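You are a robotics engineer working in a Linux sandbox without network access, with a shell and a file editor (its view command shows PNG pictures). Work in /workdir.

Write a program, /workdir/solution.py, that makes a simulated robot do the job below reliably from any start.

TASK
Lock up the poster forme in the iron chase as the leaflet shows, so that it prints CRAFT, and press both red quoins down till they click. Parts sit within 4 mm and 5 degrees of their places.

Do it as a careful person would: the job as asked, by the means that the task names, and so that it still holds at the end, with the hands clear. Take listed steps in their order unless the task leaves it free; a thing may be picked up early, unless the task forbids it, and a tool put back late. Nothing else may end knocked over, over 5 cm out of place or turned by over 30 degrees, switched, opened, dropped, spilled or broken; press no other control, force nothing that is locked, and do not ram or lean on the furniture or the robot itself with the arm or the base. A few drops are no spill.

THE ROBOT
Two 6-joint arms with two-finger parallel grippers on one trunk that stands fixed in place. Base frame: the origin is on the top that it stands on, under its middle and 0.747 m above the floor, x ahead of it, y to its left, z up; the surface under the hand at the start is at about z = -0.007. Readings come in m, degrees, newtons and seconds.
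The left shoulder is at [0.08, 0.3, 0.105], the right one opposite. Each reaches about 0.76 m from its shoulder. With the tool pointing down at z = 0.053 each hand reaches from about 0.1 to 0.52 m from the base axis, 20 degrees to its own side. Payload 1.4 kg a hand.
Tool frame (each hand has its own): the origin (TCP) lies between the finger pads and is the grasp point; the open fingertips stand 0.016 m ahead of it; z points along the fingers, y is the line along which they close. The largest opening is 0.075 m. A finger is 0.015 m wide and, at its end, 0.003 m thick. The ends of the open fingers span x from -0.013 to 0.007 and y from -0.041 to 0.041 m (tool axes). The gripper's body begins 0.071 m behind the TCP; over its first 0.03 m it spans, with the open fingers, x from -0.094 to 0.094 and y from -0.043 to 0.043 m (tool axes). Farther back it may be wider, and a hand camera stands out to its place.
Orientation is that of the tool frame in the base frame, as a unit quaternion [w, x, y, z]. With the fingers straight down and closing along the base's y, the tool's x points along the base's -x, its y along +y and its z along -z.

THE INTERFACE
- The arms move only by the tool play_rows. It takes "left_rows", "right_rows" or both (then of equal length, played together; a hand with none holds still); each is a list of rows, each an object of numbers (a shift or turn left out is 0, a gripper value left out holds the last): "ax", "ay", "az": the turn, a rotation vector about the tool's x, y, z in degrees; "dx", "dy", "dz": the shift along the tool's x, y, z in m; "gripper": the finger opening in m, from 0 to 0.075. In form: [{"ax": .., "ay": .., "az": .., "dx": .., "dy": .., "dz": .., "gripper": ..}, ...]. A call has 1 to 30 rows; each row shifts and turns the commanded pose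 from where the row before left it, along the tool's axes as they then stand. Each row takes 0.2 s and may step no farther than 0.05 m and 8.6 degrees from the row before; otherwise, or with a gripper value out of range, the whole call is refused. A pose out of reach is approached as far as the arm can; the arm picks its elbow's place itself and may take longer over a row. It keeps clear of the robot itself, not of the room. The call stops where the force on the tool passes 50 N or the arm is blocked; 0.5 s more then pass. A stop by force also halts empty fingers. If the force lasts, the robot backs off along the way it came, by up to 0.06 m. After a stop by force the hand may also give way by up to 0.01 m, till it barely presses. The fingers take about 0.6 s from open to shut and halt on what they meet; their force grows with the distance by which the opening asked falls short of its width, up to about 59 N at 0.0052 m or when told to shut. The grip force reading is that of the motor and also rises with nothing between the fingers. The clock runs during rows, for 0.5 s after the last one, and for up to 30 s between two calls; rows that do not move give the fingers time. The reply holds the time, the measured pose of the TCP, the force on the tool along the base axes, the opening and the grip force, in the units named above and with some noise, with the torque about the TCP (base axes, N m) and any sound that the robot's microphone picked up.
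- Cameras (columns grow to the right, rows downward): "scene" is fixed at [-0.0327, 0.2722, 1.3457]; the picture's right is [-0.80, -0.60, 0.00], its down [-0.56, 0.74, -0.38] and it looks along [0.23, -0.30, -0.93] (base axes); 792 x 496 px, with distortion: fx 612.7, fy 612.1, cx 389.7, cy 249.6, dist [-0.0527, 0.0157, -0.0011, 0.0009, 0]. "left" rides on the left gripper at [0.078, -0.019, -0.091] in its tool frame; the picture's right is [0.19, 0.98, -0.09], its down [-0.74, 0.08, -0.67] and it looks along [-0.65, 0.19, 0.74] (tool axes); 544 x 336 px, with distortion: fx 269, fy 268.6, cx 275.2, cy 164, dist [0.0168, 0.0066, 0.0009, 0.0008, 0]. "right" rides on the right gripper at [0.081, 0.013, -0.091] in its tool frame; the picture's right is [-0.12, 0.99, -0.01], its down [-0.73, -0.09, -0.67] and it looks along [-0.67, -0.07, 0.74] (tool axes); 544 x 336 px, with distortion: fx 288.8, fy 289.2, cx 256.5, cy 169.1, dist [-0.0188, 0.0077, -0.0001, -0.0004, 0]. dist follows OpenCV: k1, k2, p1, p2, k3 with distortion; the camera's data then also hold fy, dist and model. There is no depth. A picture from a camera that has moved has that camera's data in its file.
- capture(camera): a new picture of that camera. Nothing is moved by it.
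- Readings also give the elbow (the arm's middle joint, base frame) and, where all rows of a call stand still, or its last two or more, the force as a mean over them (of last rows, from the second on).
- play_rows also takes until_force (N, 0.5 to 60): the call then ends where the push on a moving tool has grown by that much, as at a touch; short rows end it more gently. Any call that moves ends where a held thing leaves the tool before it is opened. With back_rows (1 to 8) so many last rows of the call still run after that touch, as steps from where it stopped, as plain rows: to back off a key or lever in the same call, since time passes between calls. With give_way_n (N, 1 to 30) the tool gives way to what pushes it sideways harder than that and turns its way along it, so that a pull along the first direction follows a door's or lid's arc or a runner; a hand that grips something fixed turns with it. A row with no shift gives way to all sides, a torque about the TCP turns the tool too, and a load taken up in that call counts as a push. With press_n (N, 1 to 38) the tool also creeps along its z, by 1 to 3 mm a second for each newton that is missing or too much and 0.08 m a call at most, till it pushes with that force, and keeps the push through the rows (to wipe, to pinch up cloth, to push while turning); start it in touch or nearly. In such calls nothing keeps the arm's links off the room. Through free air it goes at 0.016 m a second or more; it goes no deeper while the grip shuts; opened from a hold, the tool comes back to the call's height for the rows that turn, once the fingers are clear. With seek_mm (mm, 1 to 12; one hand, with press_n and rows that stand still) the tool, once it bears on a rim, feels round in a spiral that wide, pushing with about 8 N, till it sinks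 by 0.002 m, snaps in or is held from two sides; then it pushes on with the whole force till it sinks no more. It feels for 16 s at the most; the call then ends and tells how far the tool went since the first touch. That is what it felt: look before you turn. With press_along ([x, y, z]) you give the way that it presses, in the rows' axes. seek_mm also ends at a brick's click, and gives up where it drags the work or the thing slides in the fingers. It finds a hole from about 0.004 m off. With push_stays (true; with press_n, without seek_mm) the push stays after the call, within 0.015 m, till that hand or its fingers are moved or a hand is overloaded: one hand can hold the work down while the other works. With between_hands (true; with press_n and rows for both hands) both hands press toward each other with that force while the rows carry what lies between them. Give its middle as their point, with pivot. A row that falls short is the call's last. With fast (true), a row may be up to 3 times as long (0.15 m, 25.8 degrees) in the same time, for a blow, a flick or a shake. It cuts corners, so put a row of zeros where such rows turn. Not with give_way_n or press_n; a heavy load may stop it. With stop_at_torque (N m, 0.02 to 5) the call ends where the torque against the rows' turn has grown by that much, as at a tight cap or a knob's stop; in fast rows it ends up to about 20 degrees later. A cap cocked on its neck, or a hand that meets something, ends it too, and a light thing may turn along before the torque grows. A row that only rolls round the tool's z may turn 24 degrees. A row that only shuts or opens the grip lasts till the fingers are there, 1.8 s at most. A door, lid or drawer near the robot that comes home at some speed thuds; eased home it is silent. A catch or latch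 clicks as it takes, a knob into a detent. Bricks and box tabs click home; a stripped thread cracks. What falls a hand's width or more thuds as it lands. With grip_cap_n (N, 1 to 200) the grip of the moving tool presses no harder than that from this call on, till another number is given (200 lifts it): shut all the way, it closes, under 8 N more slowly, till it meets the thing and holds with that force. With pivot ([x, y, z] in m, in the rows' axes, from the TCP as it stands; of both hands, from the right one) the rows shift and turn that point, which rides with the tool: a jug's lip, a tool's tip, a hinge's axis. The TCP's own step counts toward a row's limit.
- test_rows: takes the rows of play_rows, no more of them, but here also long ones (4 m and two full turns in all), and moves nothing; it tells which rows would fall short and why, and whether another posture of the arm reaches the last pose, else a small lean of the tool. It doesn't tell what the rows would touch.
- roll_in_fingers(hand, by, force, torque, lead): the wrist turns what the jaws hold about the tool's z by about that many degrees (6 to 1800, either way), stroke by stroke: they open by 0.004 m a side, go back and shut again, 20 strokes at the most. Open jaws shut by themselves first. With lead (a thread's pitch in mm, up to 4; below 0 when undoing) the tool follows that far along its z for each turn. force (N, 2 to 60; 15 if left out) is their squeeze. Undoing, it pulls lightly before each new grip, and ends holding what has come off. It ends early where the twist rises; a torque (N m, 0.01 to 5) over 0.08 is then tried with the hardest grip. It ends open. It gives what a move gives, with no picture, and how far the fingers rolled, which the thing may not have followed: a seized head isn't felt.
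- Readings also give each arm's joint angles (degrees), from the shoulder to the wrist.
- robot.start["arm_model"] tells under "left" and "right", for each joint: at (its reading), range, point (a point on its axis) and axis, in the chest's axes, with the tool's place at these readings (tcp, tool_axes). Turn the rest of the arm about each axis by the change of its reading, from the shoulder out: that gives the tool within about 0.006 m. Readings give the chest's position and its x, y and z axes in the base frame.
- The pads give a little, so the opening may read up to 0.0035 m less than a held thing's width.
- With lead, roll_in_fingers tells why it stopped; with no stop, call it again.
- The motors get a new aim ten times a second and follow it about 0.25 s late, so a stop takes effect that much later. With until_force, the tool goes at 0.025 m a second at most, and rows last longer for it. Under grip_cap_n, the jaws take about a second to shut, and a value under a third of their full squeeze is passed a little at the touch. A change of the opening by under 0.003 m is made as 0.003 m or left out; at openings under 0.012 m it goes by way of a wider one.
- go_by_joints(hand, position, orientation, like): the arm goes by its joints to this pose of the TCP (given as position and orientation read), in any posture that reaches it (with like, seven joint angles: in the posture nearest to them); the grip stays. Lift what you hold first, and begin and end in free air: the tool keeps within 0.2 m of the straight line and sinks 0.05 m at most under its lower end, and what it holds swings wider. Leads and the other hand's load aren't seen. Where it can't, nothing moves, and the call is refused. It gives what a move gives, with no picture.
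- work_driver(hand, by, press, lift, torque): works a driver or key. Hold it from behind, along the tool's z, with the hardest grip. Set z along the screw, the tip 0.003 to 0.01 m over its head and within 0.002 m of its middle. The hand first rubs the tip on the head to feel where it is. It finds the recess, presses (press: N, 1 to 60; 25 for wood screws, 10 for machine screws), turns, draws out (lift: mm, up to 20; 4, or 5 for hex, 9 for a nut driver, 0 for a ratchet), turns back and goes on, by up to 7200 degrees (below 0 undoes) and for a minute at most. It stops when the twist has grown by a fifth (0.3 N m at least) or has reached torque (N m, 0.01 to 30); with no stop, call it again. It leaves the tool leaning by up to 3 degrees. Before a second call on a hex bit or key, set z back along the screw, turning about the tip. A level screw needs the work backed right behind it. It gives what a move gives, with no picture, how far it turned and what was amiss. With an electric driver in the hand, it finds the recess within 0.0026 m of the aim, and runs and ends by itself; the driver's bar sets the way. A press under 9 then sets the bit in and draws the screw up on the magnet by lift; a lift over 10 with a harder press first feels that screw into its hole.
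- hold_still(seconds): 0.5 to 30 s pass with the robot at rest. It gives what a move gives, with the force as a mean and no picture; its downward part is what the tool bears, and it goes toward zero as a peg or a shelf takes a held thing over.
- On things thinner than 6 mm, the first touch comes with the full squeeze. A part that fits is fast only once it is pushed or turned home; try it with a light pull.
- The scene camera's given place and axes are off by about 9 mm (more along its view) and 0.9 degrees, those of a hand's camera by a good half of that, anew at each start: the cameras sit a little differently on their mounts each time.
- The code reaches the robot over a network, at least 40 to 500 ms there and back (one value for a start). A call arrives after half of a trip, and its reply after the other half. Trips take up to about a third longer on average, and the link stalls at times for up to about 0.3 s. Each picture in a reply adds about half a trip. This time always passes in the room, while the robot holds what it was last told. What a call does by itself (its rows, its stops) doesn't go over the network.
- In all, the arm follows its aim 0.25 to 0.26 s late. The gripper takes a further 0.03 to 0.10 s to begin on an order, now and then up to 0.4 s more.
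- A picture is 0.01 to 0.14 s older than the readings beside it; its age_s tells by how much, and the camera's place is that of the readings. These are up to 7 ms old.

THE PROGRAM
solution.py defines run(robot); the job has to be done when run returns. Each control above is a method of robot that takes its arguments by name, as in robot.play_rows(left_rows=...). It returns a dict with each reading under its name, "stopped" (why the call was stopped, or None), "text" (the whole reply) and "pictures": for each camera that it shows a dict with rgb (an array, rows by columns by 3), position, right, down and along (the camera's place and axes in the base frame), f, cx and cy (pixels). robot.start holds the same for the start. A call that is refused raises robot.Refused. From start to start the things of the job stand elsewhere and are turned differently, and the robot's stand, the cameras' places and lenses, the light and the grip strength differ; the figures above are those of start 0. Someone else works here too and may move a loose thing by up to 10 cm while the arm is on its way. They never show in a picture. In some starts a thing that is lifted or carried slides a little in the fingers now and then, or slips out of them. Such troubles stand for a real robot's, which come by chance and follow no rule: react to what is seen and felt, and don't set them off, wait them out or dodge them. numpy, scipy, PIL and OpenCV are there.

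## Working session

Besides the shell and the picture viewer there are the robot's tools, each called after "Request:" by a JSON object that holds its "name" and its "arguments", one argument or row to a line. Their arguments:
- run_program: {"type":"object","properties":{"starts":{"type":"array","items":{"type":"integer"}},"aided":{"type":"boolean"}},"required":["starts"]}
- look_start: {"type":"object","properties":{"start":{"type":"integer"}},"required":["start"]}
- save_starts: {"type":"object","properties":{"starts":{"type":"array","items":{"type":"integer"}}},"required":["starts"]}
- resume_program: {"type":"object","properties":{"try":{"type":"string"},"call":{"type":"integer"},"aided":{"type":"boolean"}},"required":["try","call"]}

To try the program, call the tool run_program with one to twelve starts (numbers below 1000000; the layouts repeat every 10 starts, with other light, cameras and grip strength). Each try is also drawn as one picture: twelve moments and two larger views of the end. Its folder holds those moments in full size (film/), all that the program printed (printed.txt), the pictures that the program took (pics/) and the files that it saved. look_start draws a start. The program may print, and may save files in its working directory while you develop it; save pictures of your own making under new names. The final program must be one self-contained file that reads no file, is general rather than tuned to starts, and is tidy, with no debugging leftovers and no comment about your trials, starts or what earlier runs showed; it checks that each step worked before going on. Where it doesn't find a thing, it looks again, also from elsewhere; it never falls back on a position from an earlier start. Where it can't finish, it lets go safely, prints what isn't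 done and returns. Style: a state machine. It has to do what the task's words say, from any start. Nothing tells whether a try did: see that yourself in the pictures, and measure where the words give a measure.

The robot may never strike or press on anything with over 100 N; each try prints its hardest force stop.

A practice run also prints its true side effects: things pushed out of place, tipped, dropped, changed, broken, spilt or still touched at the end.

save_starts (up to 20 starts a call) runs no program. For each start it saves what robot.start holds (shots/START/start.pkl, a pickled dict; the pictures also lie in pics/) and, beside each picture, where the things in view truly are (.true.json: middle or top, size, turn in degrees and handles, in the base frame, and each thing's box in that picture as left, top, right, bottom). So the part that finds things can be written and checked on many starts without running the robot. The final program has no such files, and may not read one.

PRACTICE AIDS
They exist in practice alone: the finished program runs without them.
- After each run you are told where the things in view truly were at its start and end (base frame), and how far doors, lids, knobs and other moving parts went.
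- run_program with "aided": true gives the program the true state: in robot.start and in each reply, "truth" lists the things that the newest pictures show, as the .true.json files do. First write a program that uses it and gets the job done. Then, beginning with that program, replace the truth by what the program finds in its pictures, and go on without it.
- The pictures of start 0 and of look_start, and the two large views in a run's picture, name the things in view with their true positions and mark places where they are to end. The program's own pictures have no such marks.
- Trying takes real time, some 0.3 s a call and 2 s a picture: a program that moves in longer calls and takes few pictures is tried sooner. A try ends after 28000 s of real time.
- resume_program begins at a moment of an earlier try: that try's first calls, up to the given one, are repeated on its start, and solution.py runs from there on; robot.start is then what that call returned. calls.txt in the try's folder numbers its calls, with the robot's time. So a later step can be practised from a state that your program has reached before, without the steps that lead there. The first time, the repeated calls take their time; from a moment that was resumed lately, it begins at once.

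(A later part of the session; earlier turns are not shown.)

```bash
cd /workdir && ls . src && wc -l src/* && cat src/a_geo.py src/b_shapes.py
```

```text
.:
an.py
build.sh
ch0.py
dv.py
ed.py
em.py
em2.py
em3.py
fg.py
k0.py
lib.py
lt.py
mont.py
pics
runs
shots
solution.py
src
start0
sv.py
t1.py
t2.py
t3.py
t4.py
t5.py
t6.py
t7.py
v

src:
a_geo.py
b_shapes.py
c_vision.py
d_world.py
dev.py
e_plan.py
f_arm.py
kin.py
  164 src/a_geo.py
  126 src/b_shapes.py
  271 src/c_vision.py
  422 src/d_world.py
   22 src/dev.py
  184 src/e_plan.py
  135 src/f_arm.py
   88 src/kin.py
 1412 total
"""Locks up the poster forme: sets CRAFT in the chase and presses both quoins home.

The hand cameras measure everything. Shape models are matched to their pictures, and
a Kalman filter turns the matches into the places of the things and the errors of the
arms. Lengths are in metres, angles in radians, and the table top is z = 0.
"""
import functools
import itertools
from collections import namedtuple

import cv2
import numpy as np
from scipy import ndimage
from scipy.spatial import ConvexHull
from scipy.spatial.transform import Rotation

MM = 0.001
DEG = np.pi / 180


# ------------------------------------------------------------------ geometry

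def rotation(axis, angle):
    """A rotation matrix about the x, y or z axis (0, 1, 2). Like most of this section it takes arrays too."""
    i, j = (axis + 1) % 3, (axis + 2) % 3
    R = np.zeros(np.shape(angle) + (3, 3))
    R[..., axis, axis] = 1
    R[..., i, i] = R[..., j, j] = np.cos(angle)
    R[..., j, i] = np.sin(angle)
    R[..., i, j] = -R[..., j, i]
    return R


rx, ry, rz = (functools.partial(rotation, axis) for axis in range(3))


def frame(R=np.eye(3), p=(0, 0, 0)):
    T = np.zeros(np.broadcast_shapes(R.shape[:-2], np.shape(p)[:-1]) + (4, 4))
    T[..., :3, :3], T[..., :3, 3], T[..., 3, 3] = R, p, 1
    return T


def shift(x=0.0, y=0.0, z=0.0):
    return frame(p=(x, y, z))


def inv(T):
    return np.linalg.inv(T)


def apply(T, points):
    return np.asarray(points) @ T[:3, :3].T + T[:3, 3]


def motion(step):
    """The transform for a step given as (rotation vector, translation)."""
    return frame(cv2.Rodrigues(np.array(step[:3], float))[0], step[3:6])


def step_of(T):
    R = T[:3, :3]
    axis = np.array([R[2, 1] - R[1, 2], R[0, 2] - R[2, 0], R[1, 0] - R[0, 1]]) / 2
    sine, cosine = np.linalg.norm(axis), (np.trace(R) - 1) / 2
    if cosine < -0.9:
        turn = Rotation.from_matrix(R).as_rotvec()
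    else:
        turn = axis * (np.arctan2(sine, cosine) / sine if sine > 1e-12 else 1)
    return np.concatenate([turn, T[:3, 3]])


def adjoint(T):
    """Turns a step in the frame T into the same step in the frame that T is given in."""
    A = np.zeros((6, 6))
    A[:3, :3] = A[3:, 3:] = T[:3, :3]
    A[3:, :3] = np.cross(T[:3, 3], T[:3, :3].T).T
    return A


def yaw_of(T):
    return np.arctan2(T[1, 0], T[0, 0])


def tilt_of(T):
    return np.arccos(np.clip(T[2, 2], -1, 1))


def wrap(angle, period=2 * np.pi):
    return (angle + period / 2) % period - period / 2


def unit(v):
    return v / (np.linalg.norm(v, axis=-1, keepdims=True) + 1e-12)


# ---------------------------------------------------------------- kinematics

SIDE = {'left': 1, 'right': -1}
OTHER = {'left': 'right', 'right': 'left'}
SHOULDER = {hand: np.array([0.06, 0.3 * side, 0.1047]) for hand, side in SIDE.items()}
LIMITS = np.radians([[-148, 173], [-88, 118], [24, 175], [-88, 88], [2, 178], [-118, 118]])
DOWN = np.diag([-1.0, 1.0, -1.0])
WRIST_TO_TOOL = frame(DOWN, (-0.044, 0, -0.1663))
TOOL_TO_WRIST = inv(WRIST_TO_TOOL)
LINK_MASSES = np.array([1.47, 0.98, 0.47, 0.4, 0.7])
LINK_CENTRES = np.array([(0, 0, .132, 1), (.12, 0, .054, 1), (.03, 0, -.06, 1), (0, 0, 0, 1), (-.01, 0, -.075, 1)])


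def links(hand, q):
    """The frames of the six links and of the tool."""
    s, q = SIDE[hand], np.moveaxis(q, -1, 0)
    chain = [frame(rz(-s * q[0]), SHOULDER[hand]), frame(ry(q[1]), (0.02, 0, 0)),
             frame(ry(q[2] - np.pi / 2), (0, 0, 0.264)), frame(ry(q[3] - np.pi / 2), (0.245, 0, 0.06)),
             frame(rx(s * (q[4] - np.pi / 2)), (0, 0, -0.074)), frame(rz(s * q[5])), WRIST_TO_TOOL]
    return np.stack(list(itertools.accumulate(chain, np.matmul)), -3)


def forward(hand, q):
    return links(hand, q)[..., -1, :, :]


def inverse(hand, T):
    """The joint angles for a tool pose. Beyond the arm's length the elbow comes out straight."""
    s = SIDE[hand]
    wrist = T @ TOOL_TO_WRIST
    x, y, z = np.moveaxis(wrist[..., :3, 3] - SHOULDER[hand], -1, 0)
    heading = np.arctan2(y, x)
    M = rz(-heading) @ wrist[..., :3, :3]
    pitch, spin = np.arctan2(M[..., 0, 2], M[..., 2, 2]), np.arctan2(M[..., 1, 0], M[..., 1, 1])
    roll = -np.arcsin(np.clip(M[..., 1, 2], -1, 1))
    r, z = np.hypot(x, y) - 0.02 + 0.074 * np.sin(pitch), z + 0.074 * np.cos(pitch)
    upper, fore = 0.264, np.hypot(0.245, 0.06)
    bend = np.arccos(np.clip((r * r + z * z - upper ** 2 - fore ** 2) / (2 * upper * fore), -1, 1))
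    shoulder = np.arctan2(r, z) - np.arctan2(fore * np.sin(bend), upper + fore * np.cos(bend))
    elbow = bend + np.arctan2(0.06, 0.245)
    return np.stack([-s * heading, shoulder, elbow, pitch - shoulder - elbow + np.pi, s * roll + np.pi / 2, s * spin], -1)


def joint_axes(hand, L):
    s = SIDE[hand]
    return np.stack([sign * L[..., k, :3, axis] for k, (sign, axis) in
                     enumerate([(-s, 2), (1, 1), (1, 1), (1, 1), (s, 0), (s, 2)])], -2)


def gravity_torque(hand, q):
    L = links(hand, q)
    axes = joint_axes(hand, L)
    centres = (L[..., 1:6, :3, :] @ LINK_CENTRES[..., None])[..., 0]
    carried = LINK_MASSES * (np.arange(1, 6) >= np.arange(6)[:, None])
    moment = carried @ centres - carried.sum(1)[:, None] * L[..., :6, :3, 3]
    return 9.81 * (moment[..., 0] * axes[..., 1] - moment[..., 1] * axes[..., 0])


def tool_reading(reply, hand):
    w, x, y, z = reply[hand + '_orientation']
    return frame(Rotation.from_quat([x, y, z, w]).as_matrix(), reply[hand + '_position'])


def joint_reading(reply, hand):
    return np.radians(np.delete(reply[hand + '_joint angles'], 2))


def camera_reading(picture):
    axes = np.array([picture['right'], picture['down'], picture['along']]).T
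    return frame(Rotation.from_matrix(axes).as_matrix(), picture['position'])


# -------------------------------------------------------------------- shapes
# Outlines are in millimetres at nominal size; the common scale is measured in the run.

TABLE, WOOD, INK, RED, IRON, PLATE, YELLOW, BLACK = range(8)
CUES = np.array([(0, 0, 0), (1, 0, 0), (.1, 0, -.3), (0, 1, 0), (0, 0, -.3), (0, 0, .2), (1, 0, .1), (0, 0, -.5)], 'f4')
Face = namedtuple('Face', 'loops normal material')


class Shape:
    """A solid made of flat faces, with points along the edges that pictures are matched to."""

    def __init__(self, faces, edges=None):
        self.faces = [Face([np.array(loop) * MM for loop in f.loops], f.normal, f.material) for f in faces]
        keys = [(f.material, int(np.argmax(np.r_[f.normal, -f.normal]))) for f in faces]
        tints = sorted(set(keys))
        self.tint = [tints.index(key) for key in keys]
        self.materials = [material for material, _ in tints]
        loops = [np.array(loop) for f in faces for loop in f.loops]
        if edges is None:
            edges = sorted({tuple(sorted((tuple(a), tuple(b)))) for loop in loops for a, b in pairs(loop)})
        points, tangents = [], []
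        for a, b in np.array(edges, float):
            count = max(1, int(np.linalg.norm(b - a) / 1.5))
            points += [a + (b - a) * (k + 0.5) / count for k in range(count)]
            tangents += [unit(b - a)] * count
        self.points, self.tangents = np.array(points) * MM, np.array(tangents)
        low, high = np.vstack(loops).min(0) * MM, np.vstack(loops).max(0) * MM
        self.size = high - low
        self.corners = np.array(list(itertools.product(*zip(low, high))))


def pairs(loop):
    return zip(loop, np.roll(loop, -1, axis=0))


def oblong(width, depth, x=0, y=0):
    return [(x + a * width / 2, y + b * depth / 2) for a, b in ((1, -1), (1, 1), (-1, 1), (-1, -1))]


def raised(loop, z):
    return np.array([(x, y, z) for x, y in loop], float)


def lid(loops, z, material, up=1):
    return [Face([raised(loop, z) for loop in loops], np.array([0.0, 0.0, up]), material)]


def walls(lower, z0, upper, z1, material):
    quads = [(a, b, d, c) for (a, b), (c, d) in zip(pairs(raised(lower, z0)), pairs(raised(upper, z1)))]
    return [Face([quad], unit(np.cross(quad[2] - quad[0], quad[3] - quad[1])), material) for quad in quads]


def loft(sections, material):
    faces = lid([sections[0][0]], sections[0][1], material, -1) + lid([sections[-1][0]], sections[-1][1], material)
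    return faces + [f for a, b in zip(sections, sections[1:]) for f in walls(*a, *b, material)]


def type_block(width, depth, *outlines):
    loops = [np.reshape(outline, (-1, 2)) for outline in outlines]
    body = loft([(oblong(width, depth), 0), (oblong(width, depth), 20.3)], WOOD)
    return Shape(body + lid(loops, 23.3, INK) + [f for loop in loops for f in walls(loop, 20.3, loop, 23.3, WOOD)])


def strip(length):
    return Shape(loft([(oblong(length, 17), 0), (oblong(length, 17), 16)], WOOD))


def quoin(length):
    return Shape(loft([(oblong(length, 15), 0), (oblong(length, 20), 11), (oblong(length, 20), 22)], RED))


def chase():
    outer, inner = oblong(236, 168), oblong(200, 132)[::-1]
    faces = lid([outer, inner], 16, IRON) + walls(outer, 0, outer, 16, IRON) + walls(inner, 4, inner, 16, IRON)
    for material, (x, y, z), size in MARKS:
        faces += lid([oblong(*size, x, y)], z, material)
    return Shape(faces + lid([inner], 4, PLATE))


@functools.lru_cache(64)
def gripper(opening):
    """The hand in tool axes. Only the fingers' outline toward the camera is matched."""
    cuts = [(-64, -62, 7.2, 23.6), (-56.3, -62, 6.9, 23.6), (-13.4, -31.7, 5.7, 6.8), (15.3, -7.7, 4.5, 2.6)]
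    faces, edges = loft([(oblong(90, 86, -31), -75), (oblong(90, 86, -31), -64)], BLACK), []
    for side in (1, -1):
        pad = side * opening / 2
        faces += loft([(oblong(front - back, thick, (front + back) / 2, pad + side * thick / 2), z)
                       for z, back, front, thick in cuts], BLACK)
        line = [(front, pad + side * thick, z) for z, _, front, thick in cuts[1:]]
        line += [(4.5, pad, 15.3), (-7.7, pad, 15.3), (-31.7, pad, -13.4)][:3 if opening > 20 else 1]
        edges += zip(line, line[1:])
    return Shape(faces, edges)


MARKS = [(RED, (-77.5, 75.4, 16.2), (46, 12.8)), (YELLOW, (-18.7, -56, 4.2), (96, 16)),
         (YELLOW, (90.3, 10.4, 4.2), (16, 51.6))]
SHAPES = {
    'chase': chase(),
    'long strip': strip(161.7),
    'short strip': strip(110.2),
    'long quoin': quoin(100),
    'short quoin': quoin(56),
    'arrow': type_block(161.7, 25.4, [-77, 0, -51, -10.2, -53.5, -3.6, 46, -3.6, 55.5, -9.3, 77.5, -9.3, 69, 0,
                                      77.5, 9.3, 55.5, 9.3, 46, 3.6, -53.5, 3.6, -51, 10.2]),
    'T': type_block(29.2, 50.8, [6.1, -23.8, 6.1, 14.2, 13, 14.2, 13, 23.8, -13, 23.8, -13, 14.2, -6.1, 14.2,
                                 -6.1, -23.8]),
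    'F': type_block(27.6, 50.8, [12.2, -23.8, 12.2, 23.8, -12.2, 23.8, -12.2, 14.2, -.2, 14.2, -.2, 6.6, -11.4, 6.6,
                                 -11.4, -2.8, -.2, -2.8, -.2, -23.8]),
    'A': type_block(37.9, 50.8, [17.3, -23.8, 11.5, 23.8, -11.5, 23.8, -17.3, -23.8, -4.6, -23.8, -3.7, -16.2,
                                 3.7, -16.2, 4.6, -23.8], [2.6, -8.6, -2.6, -8.6, 0, 16]),
    'R': type_block(34.5, 50.8, [15.6, -23.8, 15.6, 23.8, -5, 23.8, -12.5, 20.8, -15.4, 13, -14.2, 6, -10.3, 2.7,
                                 -14, .3, -15.6, -6, -15.6, -23.8, -2.7, -23.8, -2.7, -1.3, 2.2, -1, 2.2, -23.8],
                    [2.2, 6, -3.3, 6.5, -3.3, 13.8, 2.2, 14.3]),
    'C': type_block(31, 50.8, [0, -24.3, 7, -23, 12, -18.8, 14, -11, 14, 11, 12, 18.8, 7, 23, 0, 24.3, -7, 23,
                               -12, 19, -14, 12, -14, 5, -2.7, 5, -2.6, 15, 2.6, 15, 2.6, -15, -2.6, -15, -2.7, -3.4,
                               -14, -3.4, -14, -11, -12, -18.8, -7, -23]),
    'E': type_block(26.2, 50.8, [11.5, -23.8, 11.5, 23.8, -11, 23.8, -11, 14.2, .3, 14.2, .3, 5.2, -10.5, 5.2,
                                 -10.5, -4, .3, -4, .3, -14.2, -11.5, -14.2, -11.5, -23.8]),
    'K': type_block(36.2, 50.8, [16.5, -23.8, 16.5, 23.8, 3.8, 23.8, 3.8, 5, -1.8, 23.8, -14.8, 23.8, -7.8, 2.3,
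                                 -16.5, -23.8, -3, -23.8, 3.7, -2.5, 3.7, -23.8]),
}
LETTERS = tuple('TFARCEK')
SPARE_LETTERS = ('E', 'K')
PLAIN = ('long strip', 'short strip', 'long quoin', 'short quoin')
```

```bash
cd /workdir && cat src/c_vision.py
```

```text
# -------------------------------------------------------------------- vision

Item = namedtuple('Item', 'shape pose scale')
Match = namedtuple('Match', 'pose scale information gradient support count misfit residue')
CONTRAST = np.array([[.33, .34, .33], [.8, -.8, 0], [.35, .35, -.7]], 'f4')


def sample(image, uv):
    flat = np.ascontiguousarray(uv, 'f4').reshape(len(uv), -1, 2)
    values = cv2.remap(image, flat, None, cv2.INTER_LINEAR, borderMode=cv2.BORDER_REPLICATE)
    return values.reshape(uv.shape[:-1] + image.shape[2:])


def blur(image, sigma):
    return cv2.GaussianBlur(image, (0, 0), sigma)


def disc(radius):
    return cv2.getStructuringElement(cv2.MORPH_ELLIPSE, (2 * radius + 1, 2 * radius + 1))


def grow(mask, radius):
    return cv2.dilate(mask.astype('u1'), disc(radius)) > 0


def shrink(mask, radius):
    return cv2.erode(mask.astype('u1'), disc(radius)) > 0


class Picture:
    """An undistorted picture. All poses given to it are in its camera's frame."""

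    def __init__(self, data, gains=(1, 1, 1)):
        self.height, self.width = data['rgb'].shape[:2]
        self.f, self.centre = data['f'], np.array([data['cx'], data['cy']])
        ideal = np.array([[self.f, 0, data['cx']], [0, self.f, data['cy']], [0, 0, 1]])
        lens = ideal.copy()
        lens[1, 1] = data.get('fy', self.f)
        maps = cv2.initUndistortRectifyMap(lens, np.array(data.get('dist', [0] * 5), float), None, ideal,
                                           (self.width, self.height), cv2.CV_32FC1)
        self.rgb = cv2.remap(data['rgb'], *maps, cv2.INTER_CUBIC, borderMode=cv2.BORDER_REPLICATE).astype('f4')
        self.valid = np.pad(((maps[0] > 2) & (maps[0] < self.width - 3) & (maps[1] > 2)
                             & (maps[1] < self.height - 3))[3:-3, 3:-3], 3)
        self.tones = self.rgb @ CONTRAST.T
        self.clear = self.valid
        self.balance(gains)

    def balance(self, gains):
        """Works out the cues (wood or yellow, red, lightness) under this white balance."""
        smooth = blur(self.rgb, 0.7)
        burnt = np.clip((smooth.max(2, keepdims=True) - 235) / 15, 0, 1)
        smooth = smooth * np.float32(gains)
        self.level = np.median(smooth[:self.height // 2])
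        r, g, b = np.log(smooth + 0.06 * self.level).transpose(2, 0, 1)
        light = (r + g + b) / 3 - np.log(self.level)
        self.hues = np.dstack([r - g, g - b, light])
        plain = np.float32((np.abs(light) < 0.45) & (r - b < 0.1))
        sums = blur(np.dstack([plain * (r - b), plain * light, plain])[::8, ::8], 5)
        usual = cv2.resize(sums[..., :2] / (sums[..., 2:] + 0.02), (self.width, self.height))
        light = light - usual[..., 1]
        red = np.clip((r - g - 0.25 * (g - b) - 0.18) / 0.15, 0, 1)
        warm = np.clip((r - b - usual[..., 0] + 0.3 * np.minimum(light, 0) - 0.09 - 0.1 * burnt[..., 0]) / 0.15, 0, 1)
        self.cues = np.dstack([warm * (1 - cv2.dilate(red, disc(2))), red, np.clip(0.7 * light, -0.9, 0.4)])

    def project(self, points):
        return points[..., :2] / np.maximum(points[..., 2:], 0.005) * self.f + self.centre

    def rays(self, uv):
        return np.concatenate([(uv - self.centre) / self.f, np.ones(np.shape(uv)[:-1] + (1,))], -1)

    def lookup(self, mask, points):
        x, y = np.moveaxis(np.rint(self.project(points)).astype(int), -1, 0)
        return mask[y.clip(0, self.height - 1), x.clip(0, self.width - 1)] & (points[..., 2] > 0.02)

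    def window(self, item, margin):
        uv = self.project(apply(item.pose, item.shape.corners * item.scale))
        low = np.clip(uv.min(0) - margin, 0, (self.width - 2, self.height - 2)).astype(int)
        return low, np.clip(uv.max(0) + margin, low + 2, (self.width, self.height)).astype(int)

    def flow(self, pose, points, normals):
        """How far the edge points move along their picture normals per step of the pose."""
        P = apply(pose, points)
        pull = np.c_[normals, -(normals * P[:, :2]).sum(1) / P[:, 2]] * (self.f / P[:, 2:]) @ pose[:3, :3]
        return np.c_[np.cross(points, pull), pull]


class Sketch:
    """What a window of a picture would show of the items; the first item is the subject."""

    def __init__(self, picture, items, window=None, fine=3):
        self.picture, self.subject, self.fine = picture, items[0], fine
        self.low, high = window or picture.window(items[0], 12)
        self.size = high - self.low
        self.crop = np.s_[self.low[1]:high[1], self.low[0]:high[0]]
        self.labels = np.zeros(self.size[::-1] * fine, 'i2')
        self.nearness = np.zeros(self.labels.shape, 'f4')
        materials = [TABLE]
        for item in items:
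            a, b = picture.window(item, 1)
            if (a < high).all() and (b > self.low).all():
                for face, tint in zip(item.shape.faces, item.shape.tint):
                    self.draw(face, item, len(materials) + tint)
            materials += item.shape.materials
        self.materials = np.array(materials)
        self.coarse = np.ascontiguousarray(self.labels[fine // 2::fine, fine // 2::fine])
        self.own = (self.coarse > 0) & (self.coarse <= len(items[0].shape.materials))

    def to_grid(self, uv):
        return (uv - self.low + 0.5) * self.fine - 0.5

    def draw(self, face, item, label):
        normal = item.pose[:3, :3] @ face.normal
        distance = face.normal @ face.loops[0][0] * item.scale + normal @ item.pose[:3, 3]
        if distance > -1e-4:
            return
        loops = [self.to_grid(self.picture.project(apply(item.pose, loop * item.scale))) for loop in face.loops]
        x0, y0 = corner = np.maximum(loops[0].min(0), 0).astype(int)
        x1, y1 = np.minimum(loops[0].max(0) + 2, self.size * self.fine).astype(int)
        if x0 >= x1 or y0 >= y1:
            return
        inside = np.zeros((y1 - y0, x1 - x0), 'u1')
        cv2.fillPoly(inside, [np.rint((loop - corner) * 16).astype('i4') for loop in loops], 1, shift=4)
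        cx, cy = self.to_grid(self.picture.centre)
        a, b = normal[:2] / (distance * self.picture.f * self.fine)
        near = (np.float32(a * (np.arange(x0, x1) - cx) + normal[2] / distance)
                + np.float32(b * (np.arange(y0, y1) - cy))[:, None])
        front = inside.view(bool) & (near > self.nearness[y0:y1, x0:x1])
        np.copyto(self.nearness[y0:y1, x0:x1], near, where=front)
        np.copyto(self.labels[y0:y1, x0:x1], label, where=front)

    def paint(self, colours, sigma):
        return blur(cv2.resize(np.take(colours, self.labels, axis=0), tuple(self.size), interpolation=cv2.INTER_AREA), sigma)

    def colours(self):
        """The tone that each label has in the real picture."""
        tones = self.picture.tones[self.crop]
        pure = cv2.dilate(self.coarse, disc(1)) == cv2.erode(self.coarse, disc(1))
        near = grow(self.own, 7)
        colours = np.tile(np.median(tones[::4, ::4], axis=(0, 1)), (len(self.materials), 1))
        for label in np.unique(self.coarse[near]):
            area = (self.coarse == label) & near
            core = area & pure
            colours[label] = np.median(tones[core if core.sum() > 5 else area], axis=0)
        own = self.subject.shape.materials
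        if INK in own:
            wood = colours[1 + self.subject.shape.tint[1]]
            colours[1 + own.index(INK)] = np.minimum(colours[1 + own.index(INK)], wood * (0.8, 0.8, 0.6))
        return colours

    def edges(self):
        """The subject's visible edge points, with their places and normals in the picture."""
        shape, pose, scale = self.subject
        P = apply(pose, shape.points * scale)
        uv = self.picture.project(P)
        along = self.picture.project(P + shape.tangents @ pose[:3, :3].T * MM) - uv
        behind = sample(cv2.erode(self.nearness, np.ones((3, 3))), np.rint(self.to_grid(uv)))
        seen = self.picture.lookup(self.picture.clear, P) & (behind * (P[:, 2] - 0.8 * MM) < 1)
        seen &= np.linalg.norm(along, axis=1) * P[:, 2] > 0.3 * MM * self.picture.f
        index = np.flatnonzero(seen)
        index = index[np.unique((uv[index] // 2.5) @ (1, 1000), return_index=True)[1]]
        index = np.sort(index)[::1 + len(index) // 500]
        return shape.points[index] * scale, uv[index], unit(along[index])[:, ::-1] * (1, -1)


def search(picture, item, others, spread):
    """The pose within the covariance `spread` whose edges best meet those of the cues."""
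    sketch = Sketch(picture, [item] + others, fine=1)
    points, uv, normals = sketch.edges()
    model = sketch.paint(CUES[sketch.materials], 1.0)
    jump = sample(model, uv - sketch.low + 2 * normals) - sample(model, uv - sketch.low - 2 * normals)
    keep = np.flatnonzero(np.linalg.norm(jump, axis=1) > 0.2)
    if len(keep) < 8:
        return item.pose
    keep = keep[::1 + len(keep) // 110]
    points, normals, jump = points[keep], normals[keep], jump[keep]
    values, vectors = np.linalg.eigh(spread)
    root = vectors * np.sqrt(np.maximum(values, 0))
    reach = np.sqrt(((picture.flow(item.pose, points, normals) @ root) ** 2).sum(1).mean())
    random, best, width = np.random.default_rng(0), np.zeros((1, 6)), 1.3
    while reach * width > 1.2:
        count = 2500 if reach * width > 8 else 500
        trials = np.vstack([best, best[random.integers(len(best), size=count)] + random.normal(0, width, (count, 6))])
        steps = trials @ root.T
        moved = points @ Rotation.from_rotvec(steps[:, :3]).as_matrix().transpose(0, 2, 1) + steps[:, None, 3:]
        uv = picture.project(apply(item.pose, moved))
        gap = np.clip(reach * width / 3, 2, 5)
        cues = blur(picture.cues, gap / 2.5)
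        met = ((sample(cues, uv + gap * normals) - sample(cues, uv - gap * normals)) * jump).sum(2) / (jump ** 2).sum(1)
        score = np.clip(met, -0.3, 0.8) @ unit(np.linalg.norm(jump, axis=1)) / np.sqrt(len(jump))
        best = trials[np.argsort(0.003 * (trials ** 2).sum(1) - score)[:12]]
        width /= 2.5
    return item.pose @ motion(root @ best[0])


def refine(picture, item, others, spread, rounds=((5, 3), (2, 2))):
    """Fits the pose by sliding the sketch's edge profiles over the picture. None if out of sight."""
    pose, stiffness = item.pose, np.linalg.inv(spread + 1e-12 * np.eye(6))
    taps = np.arange(-2.5, 2.6, 0.5)
    for ranges in rounds:
        sketch = Sketch(picture, [item._replace(pose=pose)] + others)
        points, uv, normals = sketch.edges()
        if len(points) < 10:
            return None
        painted = sketch.paint(sketch.colours(), 0.8)
        model = sample(painted, (uv - sketch.low)[:, None] + normals[:, None] * taps[:, None])
        model -= model.mean(1, keepdims=True)
        power = np.sqrt((model ** 2).sum((1, 2)))
        keep = np.linalg.norm(np.diff(model[:, 3:8], axis=1), axis=2).sum(1) > 0.06 * picture.level
        if keep.sum() < 10:
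            return None
        points, normals, model, power = points[keep], normals[keep], model[keep], power[keep]
        trust = np.minimum(power / (0.5 * picture.level), 1)
        rows = np.arange(len(points))
        for reach in ranges:
            uv = picture.project(apply(pose, points))
            line = uv[:, None] + normals[:, None] * np.arange(-reach - 3, reach + 3.1, 0.5)[:, None]
            real = sum(sample(picture.tones, line + (normals[:, ::-1] * (a, -a))[:, None]) for a in (-.7, .7)) / 2
            real = np.lib.stride_tricks.sliding_window_view(real, len(taps), axis=1)
            real = real - real.mean(3, keepdims=True)
            norm = np.sqrt((real ** 2).sum((2, 3)) + (0.3 * power[:, None]) ** 2) * power[:, None]
            likeness = np.einsum('nsct,ntc->ns', real, model) / norm
            peak = likeness[:, 1:-1].argmax(1) + 1
            a, b, c = (likeness[rows, peak + k] for k in (-1, 0, 1))
            slide = (peak + np.clip(0.5 * (a - c) / (a - 2 * b + c - 1e-6), -1, 1)) / 2 - reach - 0.5
            found, aim = trust * ((b > 0.6) & (b >= a) & (b >= c)), uv + normals * slide[:, None]
            for _ in range(4):
                error = ((picture.project(apply(pose, points)) - aim) * normals).sum(1)
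                flow = picture.flow(pose, points, normals)
                weight = found / (1 + (3.5 * error / reach) ** 2) * min(1, 30 / trust.sum()) / 0.5 ** 2
                information, gradient = flow.T @ (flow * weight[:, None]), flow.T @ (error * weight)
                step = -np.linalg.solve(information + stiffness, gradient + stiffness @ step_of(inv(item.pose) @ pose))
                pose, gradient = pose @ motion(step), gradient + information @ step
    area = grow(sketch.own, 3) & picture.clear[sketch.crop]
    if not area.any():
        return None
    hue, seen, tones = CUES[sketch.materials, :2][sketch.coarse], picture.cues[sketch.crop][..., :2], picture.tones[sketch.crop]
    misfit = np.abs(seen - np.clip(seen, cv2.erode(hue, disc(1)), cv2.dilate(hue, disc(2))))[area].sum() / area.sum()
    residue = np.sqrt(((tones - painted)[area] ** 2).mean() / (tones[area].var(0).mean() + 1))
    met, facing = found * (np.abs(error) < 1), (flow[:, 3:5] * pose[2, 3] / picture.f) ** 2
    support = min(met.sum() / trust.sum(), 0.2 + ((met @ facing + 1) / (trust @ facing + 1)).min())
    return Match(pose, item.scale, information, gradient, support, len(points), misfit, residue)


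def locate(picture, item, others, spread):
    return refine(picture, item._replace(pose=search(picture, item, others, spread)), others, spread)


def rank(picture, candidates, margin, taken=None):
    """Slides each candidate over the picture: (how much it explains, the share of it met, pose) for each."""
    low, high = picture.window(candidates[0], 40)
    around = np.s_[low[1]:high[1], low[0]:high[0]]
    ground = np.median(np.append(picture.cues[around][picture.clear[around], 2], np.float32(0)))
    dark = np.clip((ground - picture.cues[..., 2] - 0.05) / 0.25, 0, 1) * (1 - picture.cues[..., :2].sum(2))
    signs = np.dstack([picture.cues[..., :2], 0.6 * dark, np.ones_like(dark)]) * picture.clear[..., None]
    if taken is not None:
        signs[taken, :3] = 0
    signs = np.pad(signs, ((margin, margin), (margin, margin), (0, 0)))
    expected = np.c_[CUES[:, :2], 0.6 * (CUES[:, 2] < 0)].astype('f4')
    results = []
    for item in candidates:
        low, high = picture.window(item, 2)
        sketch = Sketch(picture, [item], (low, high), 2 if (high - low).max() < 70 else 1)
        model = sketch.paint(expected[sketch.materials], 0.8)
        energy = (model ** 2).sum(2)
        region = signs[low[1]:high[1] + 2 * margin, low[0]:high[0] + 2 * margin]
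        _, gain, _, at = cv2.minMaxLoc(cv2.matchTemplate(region, np.dstack([2 * model, -energy]), cv2.TM_CCORR))
        slide = (np.array(at) - margin) * item.pose[2, 3] / picture.f
        results.append((gain, gain / (energy.sum() + 1), shift(*slide) @ item.pose))
    return results
```

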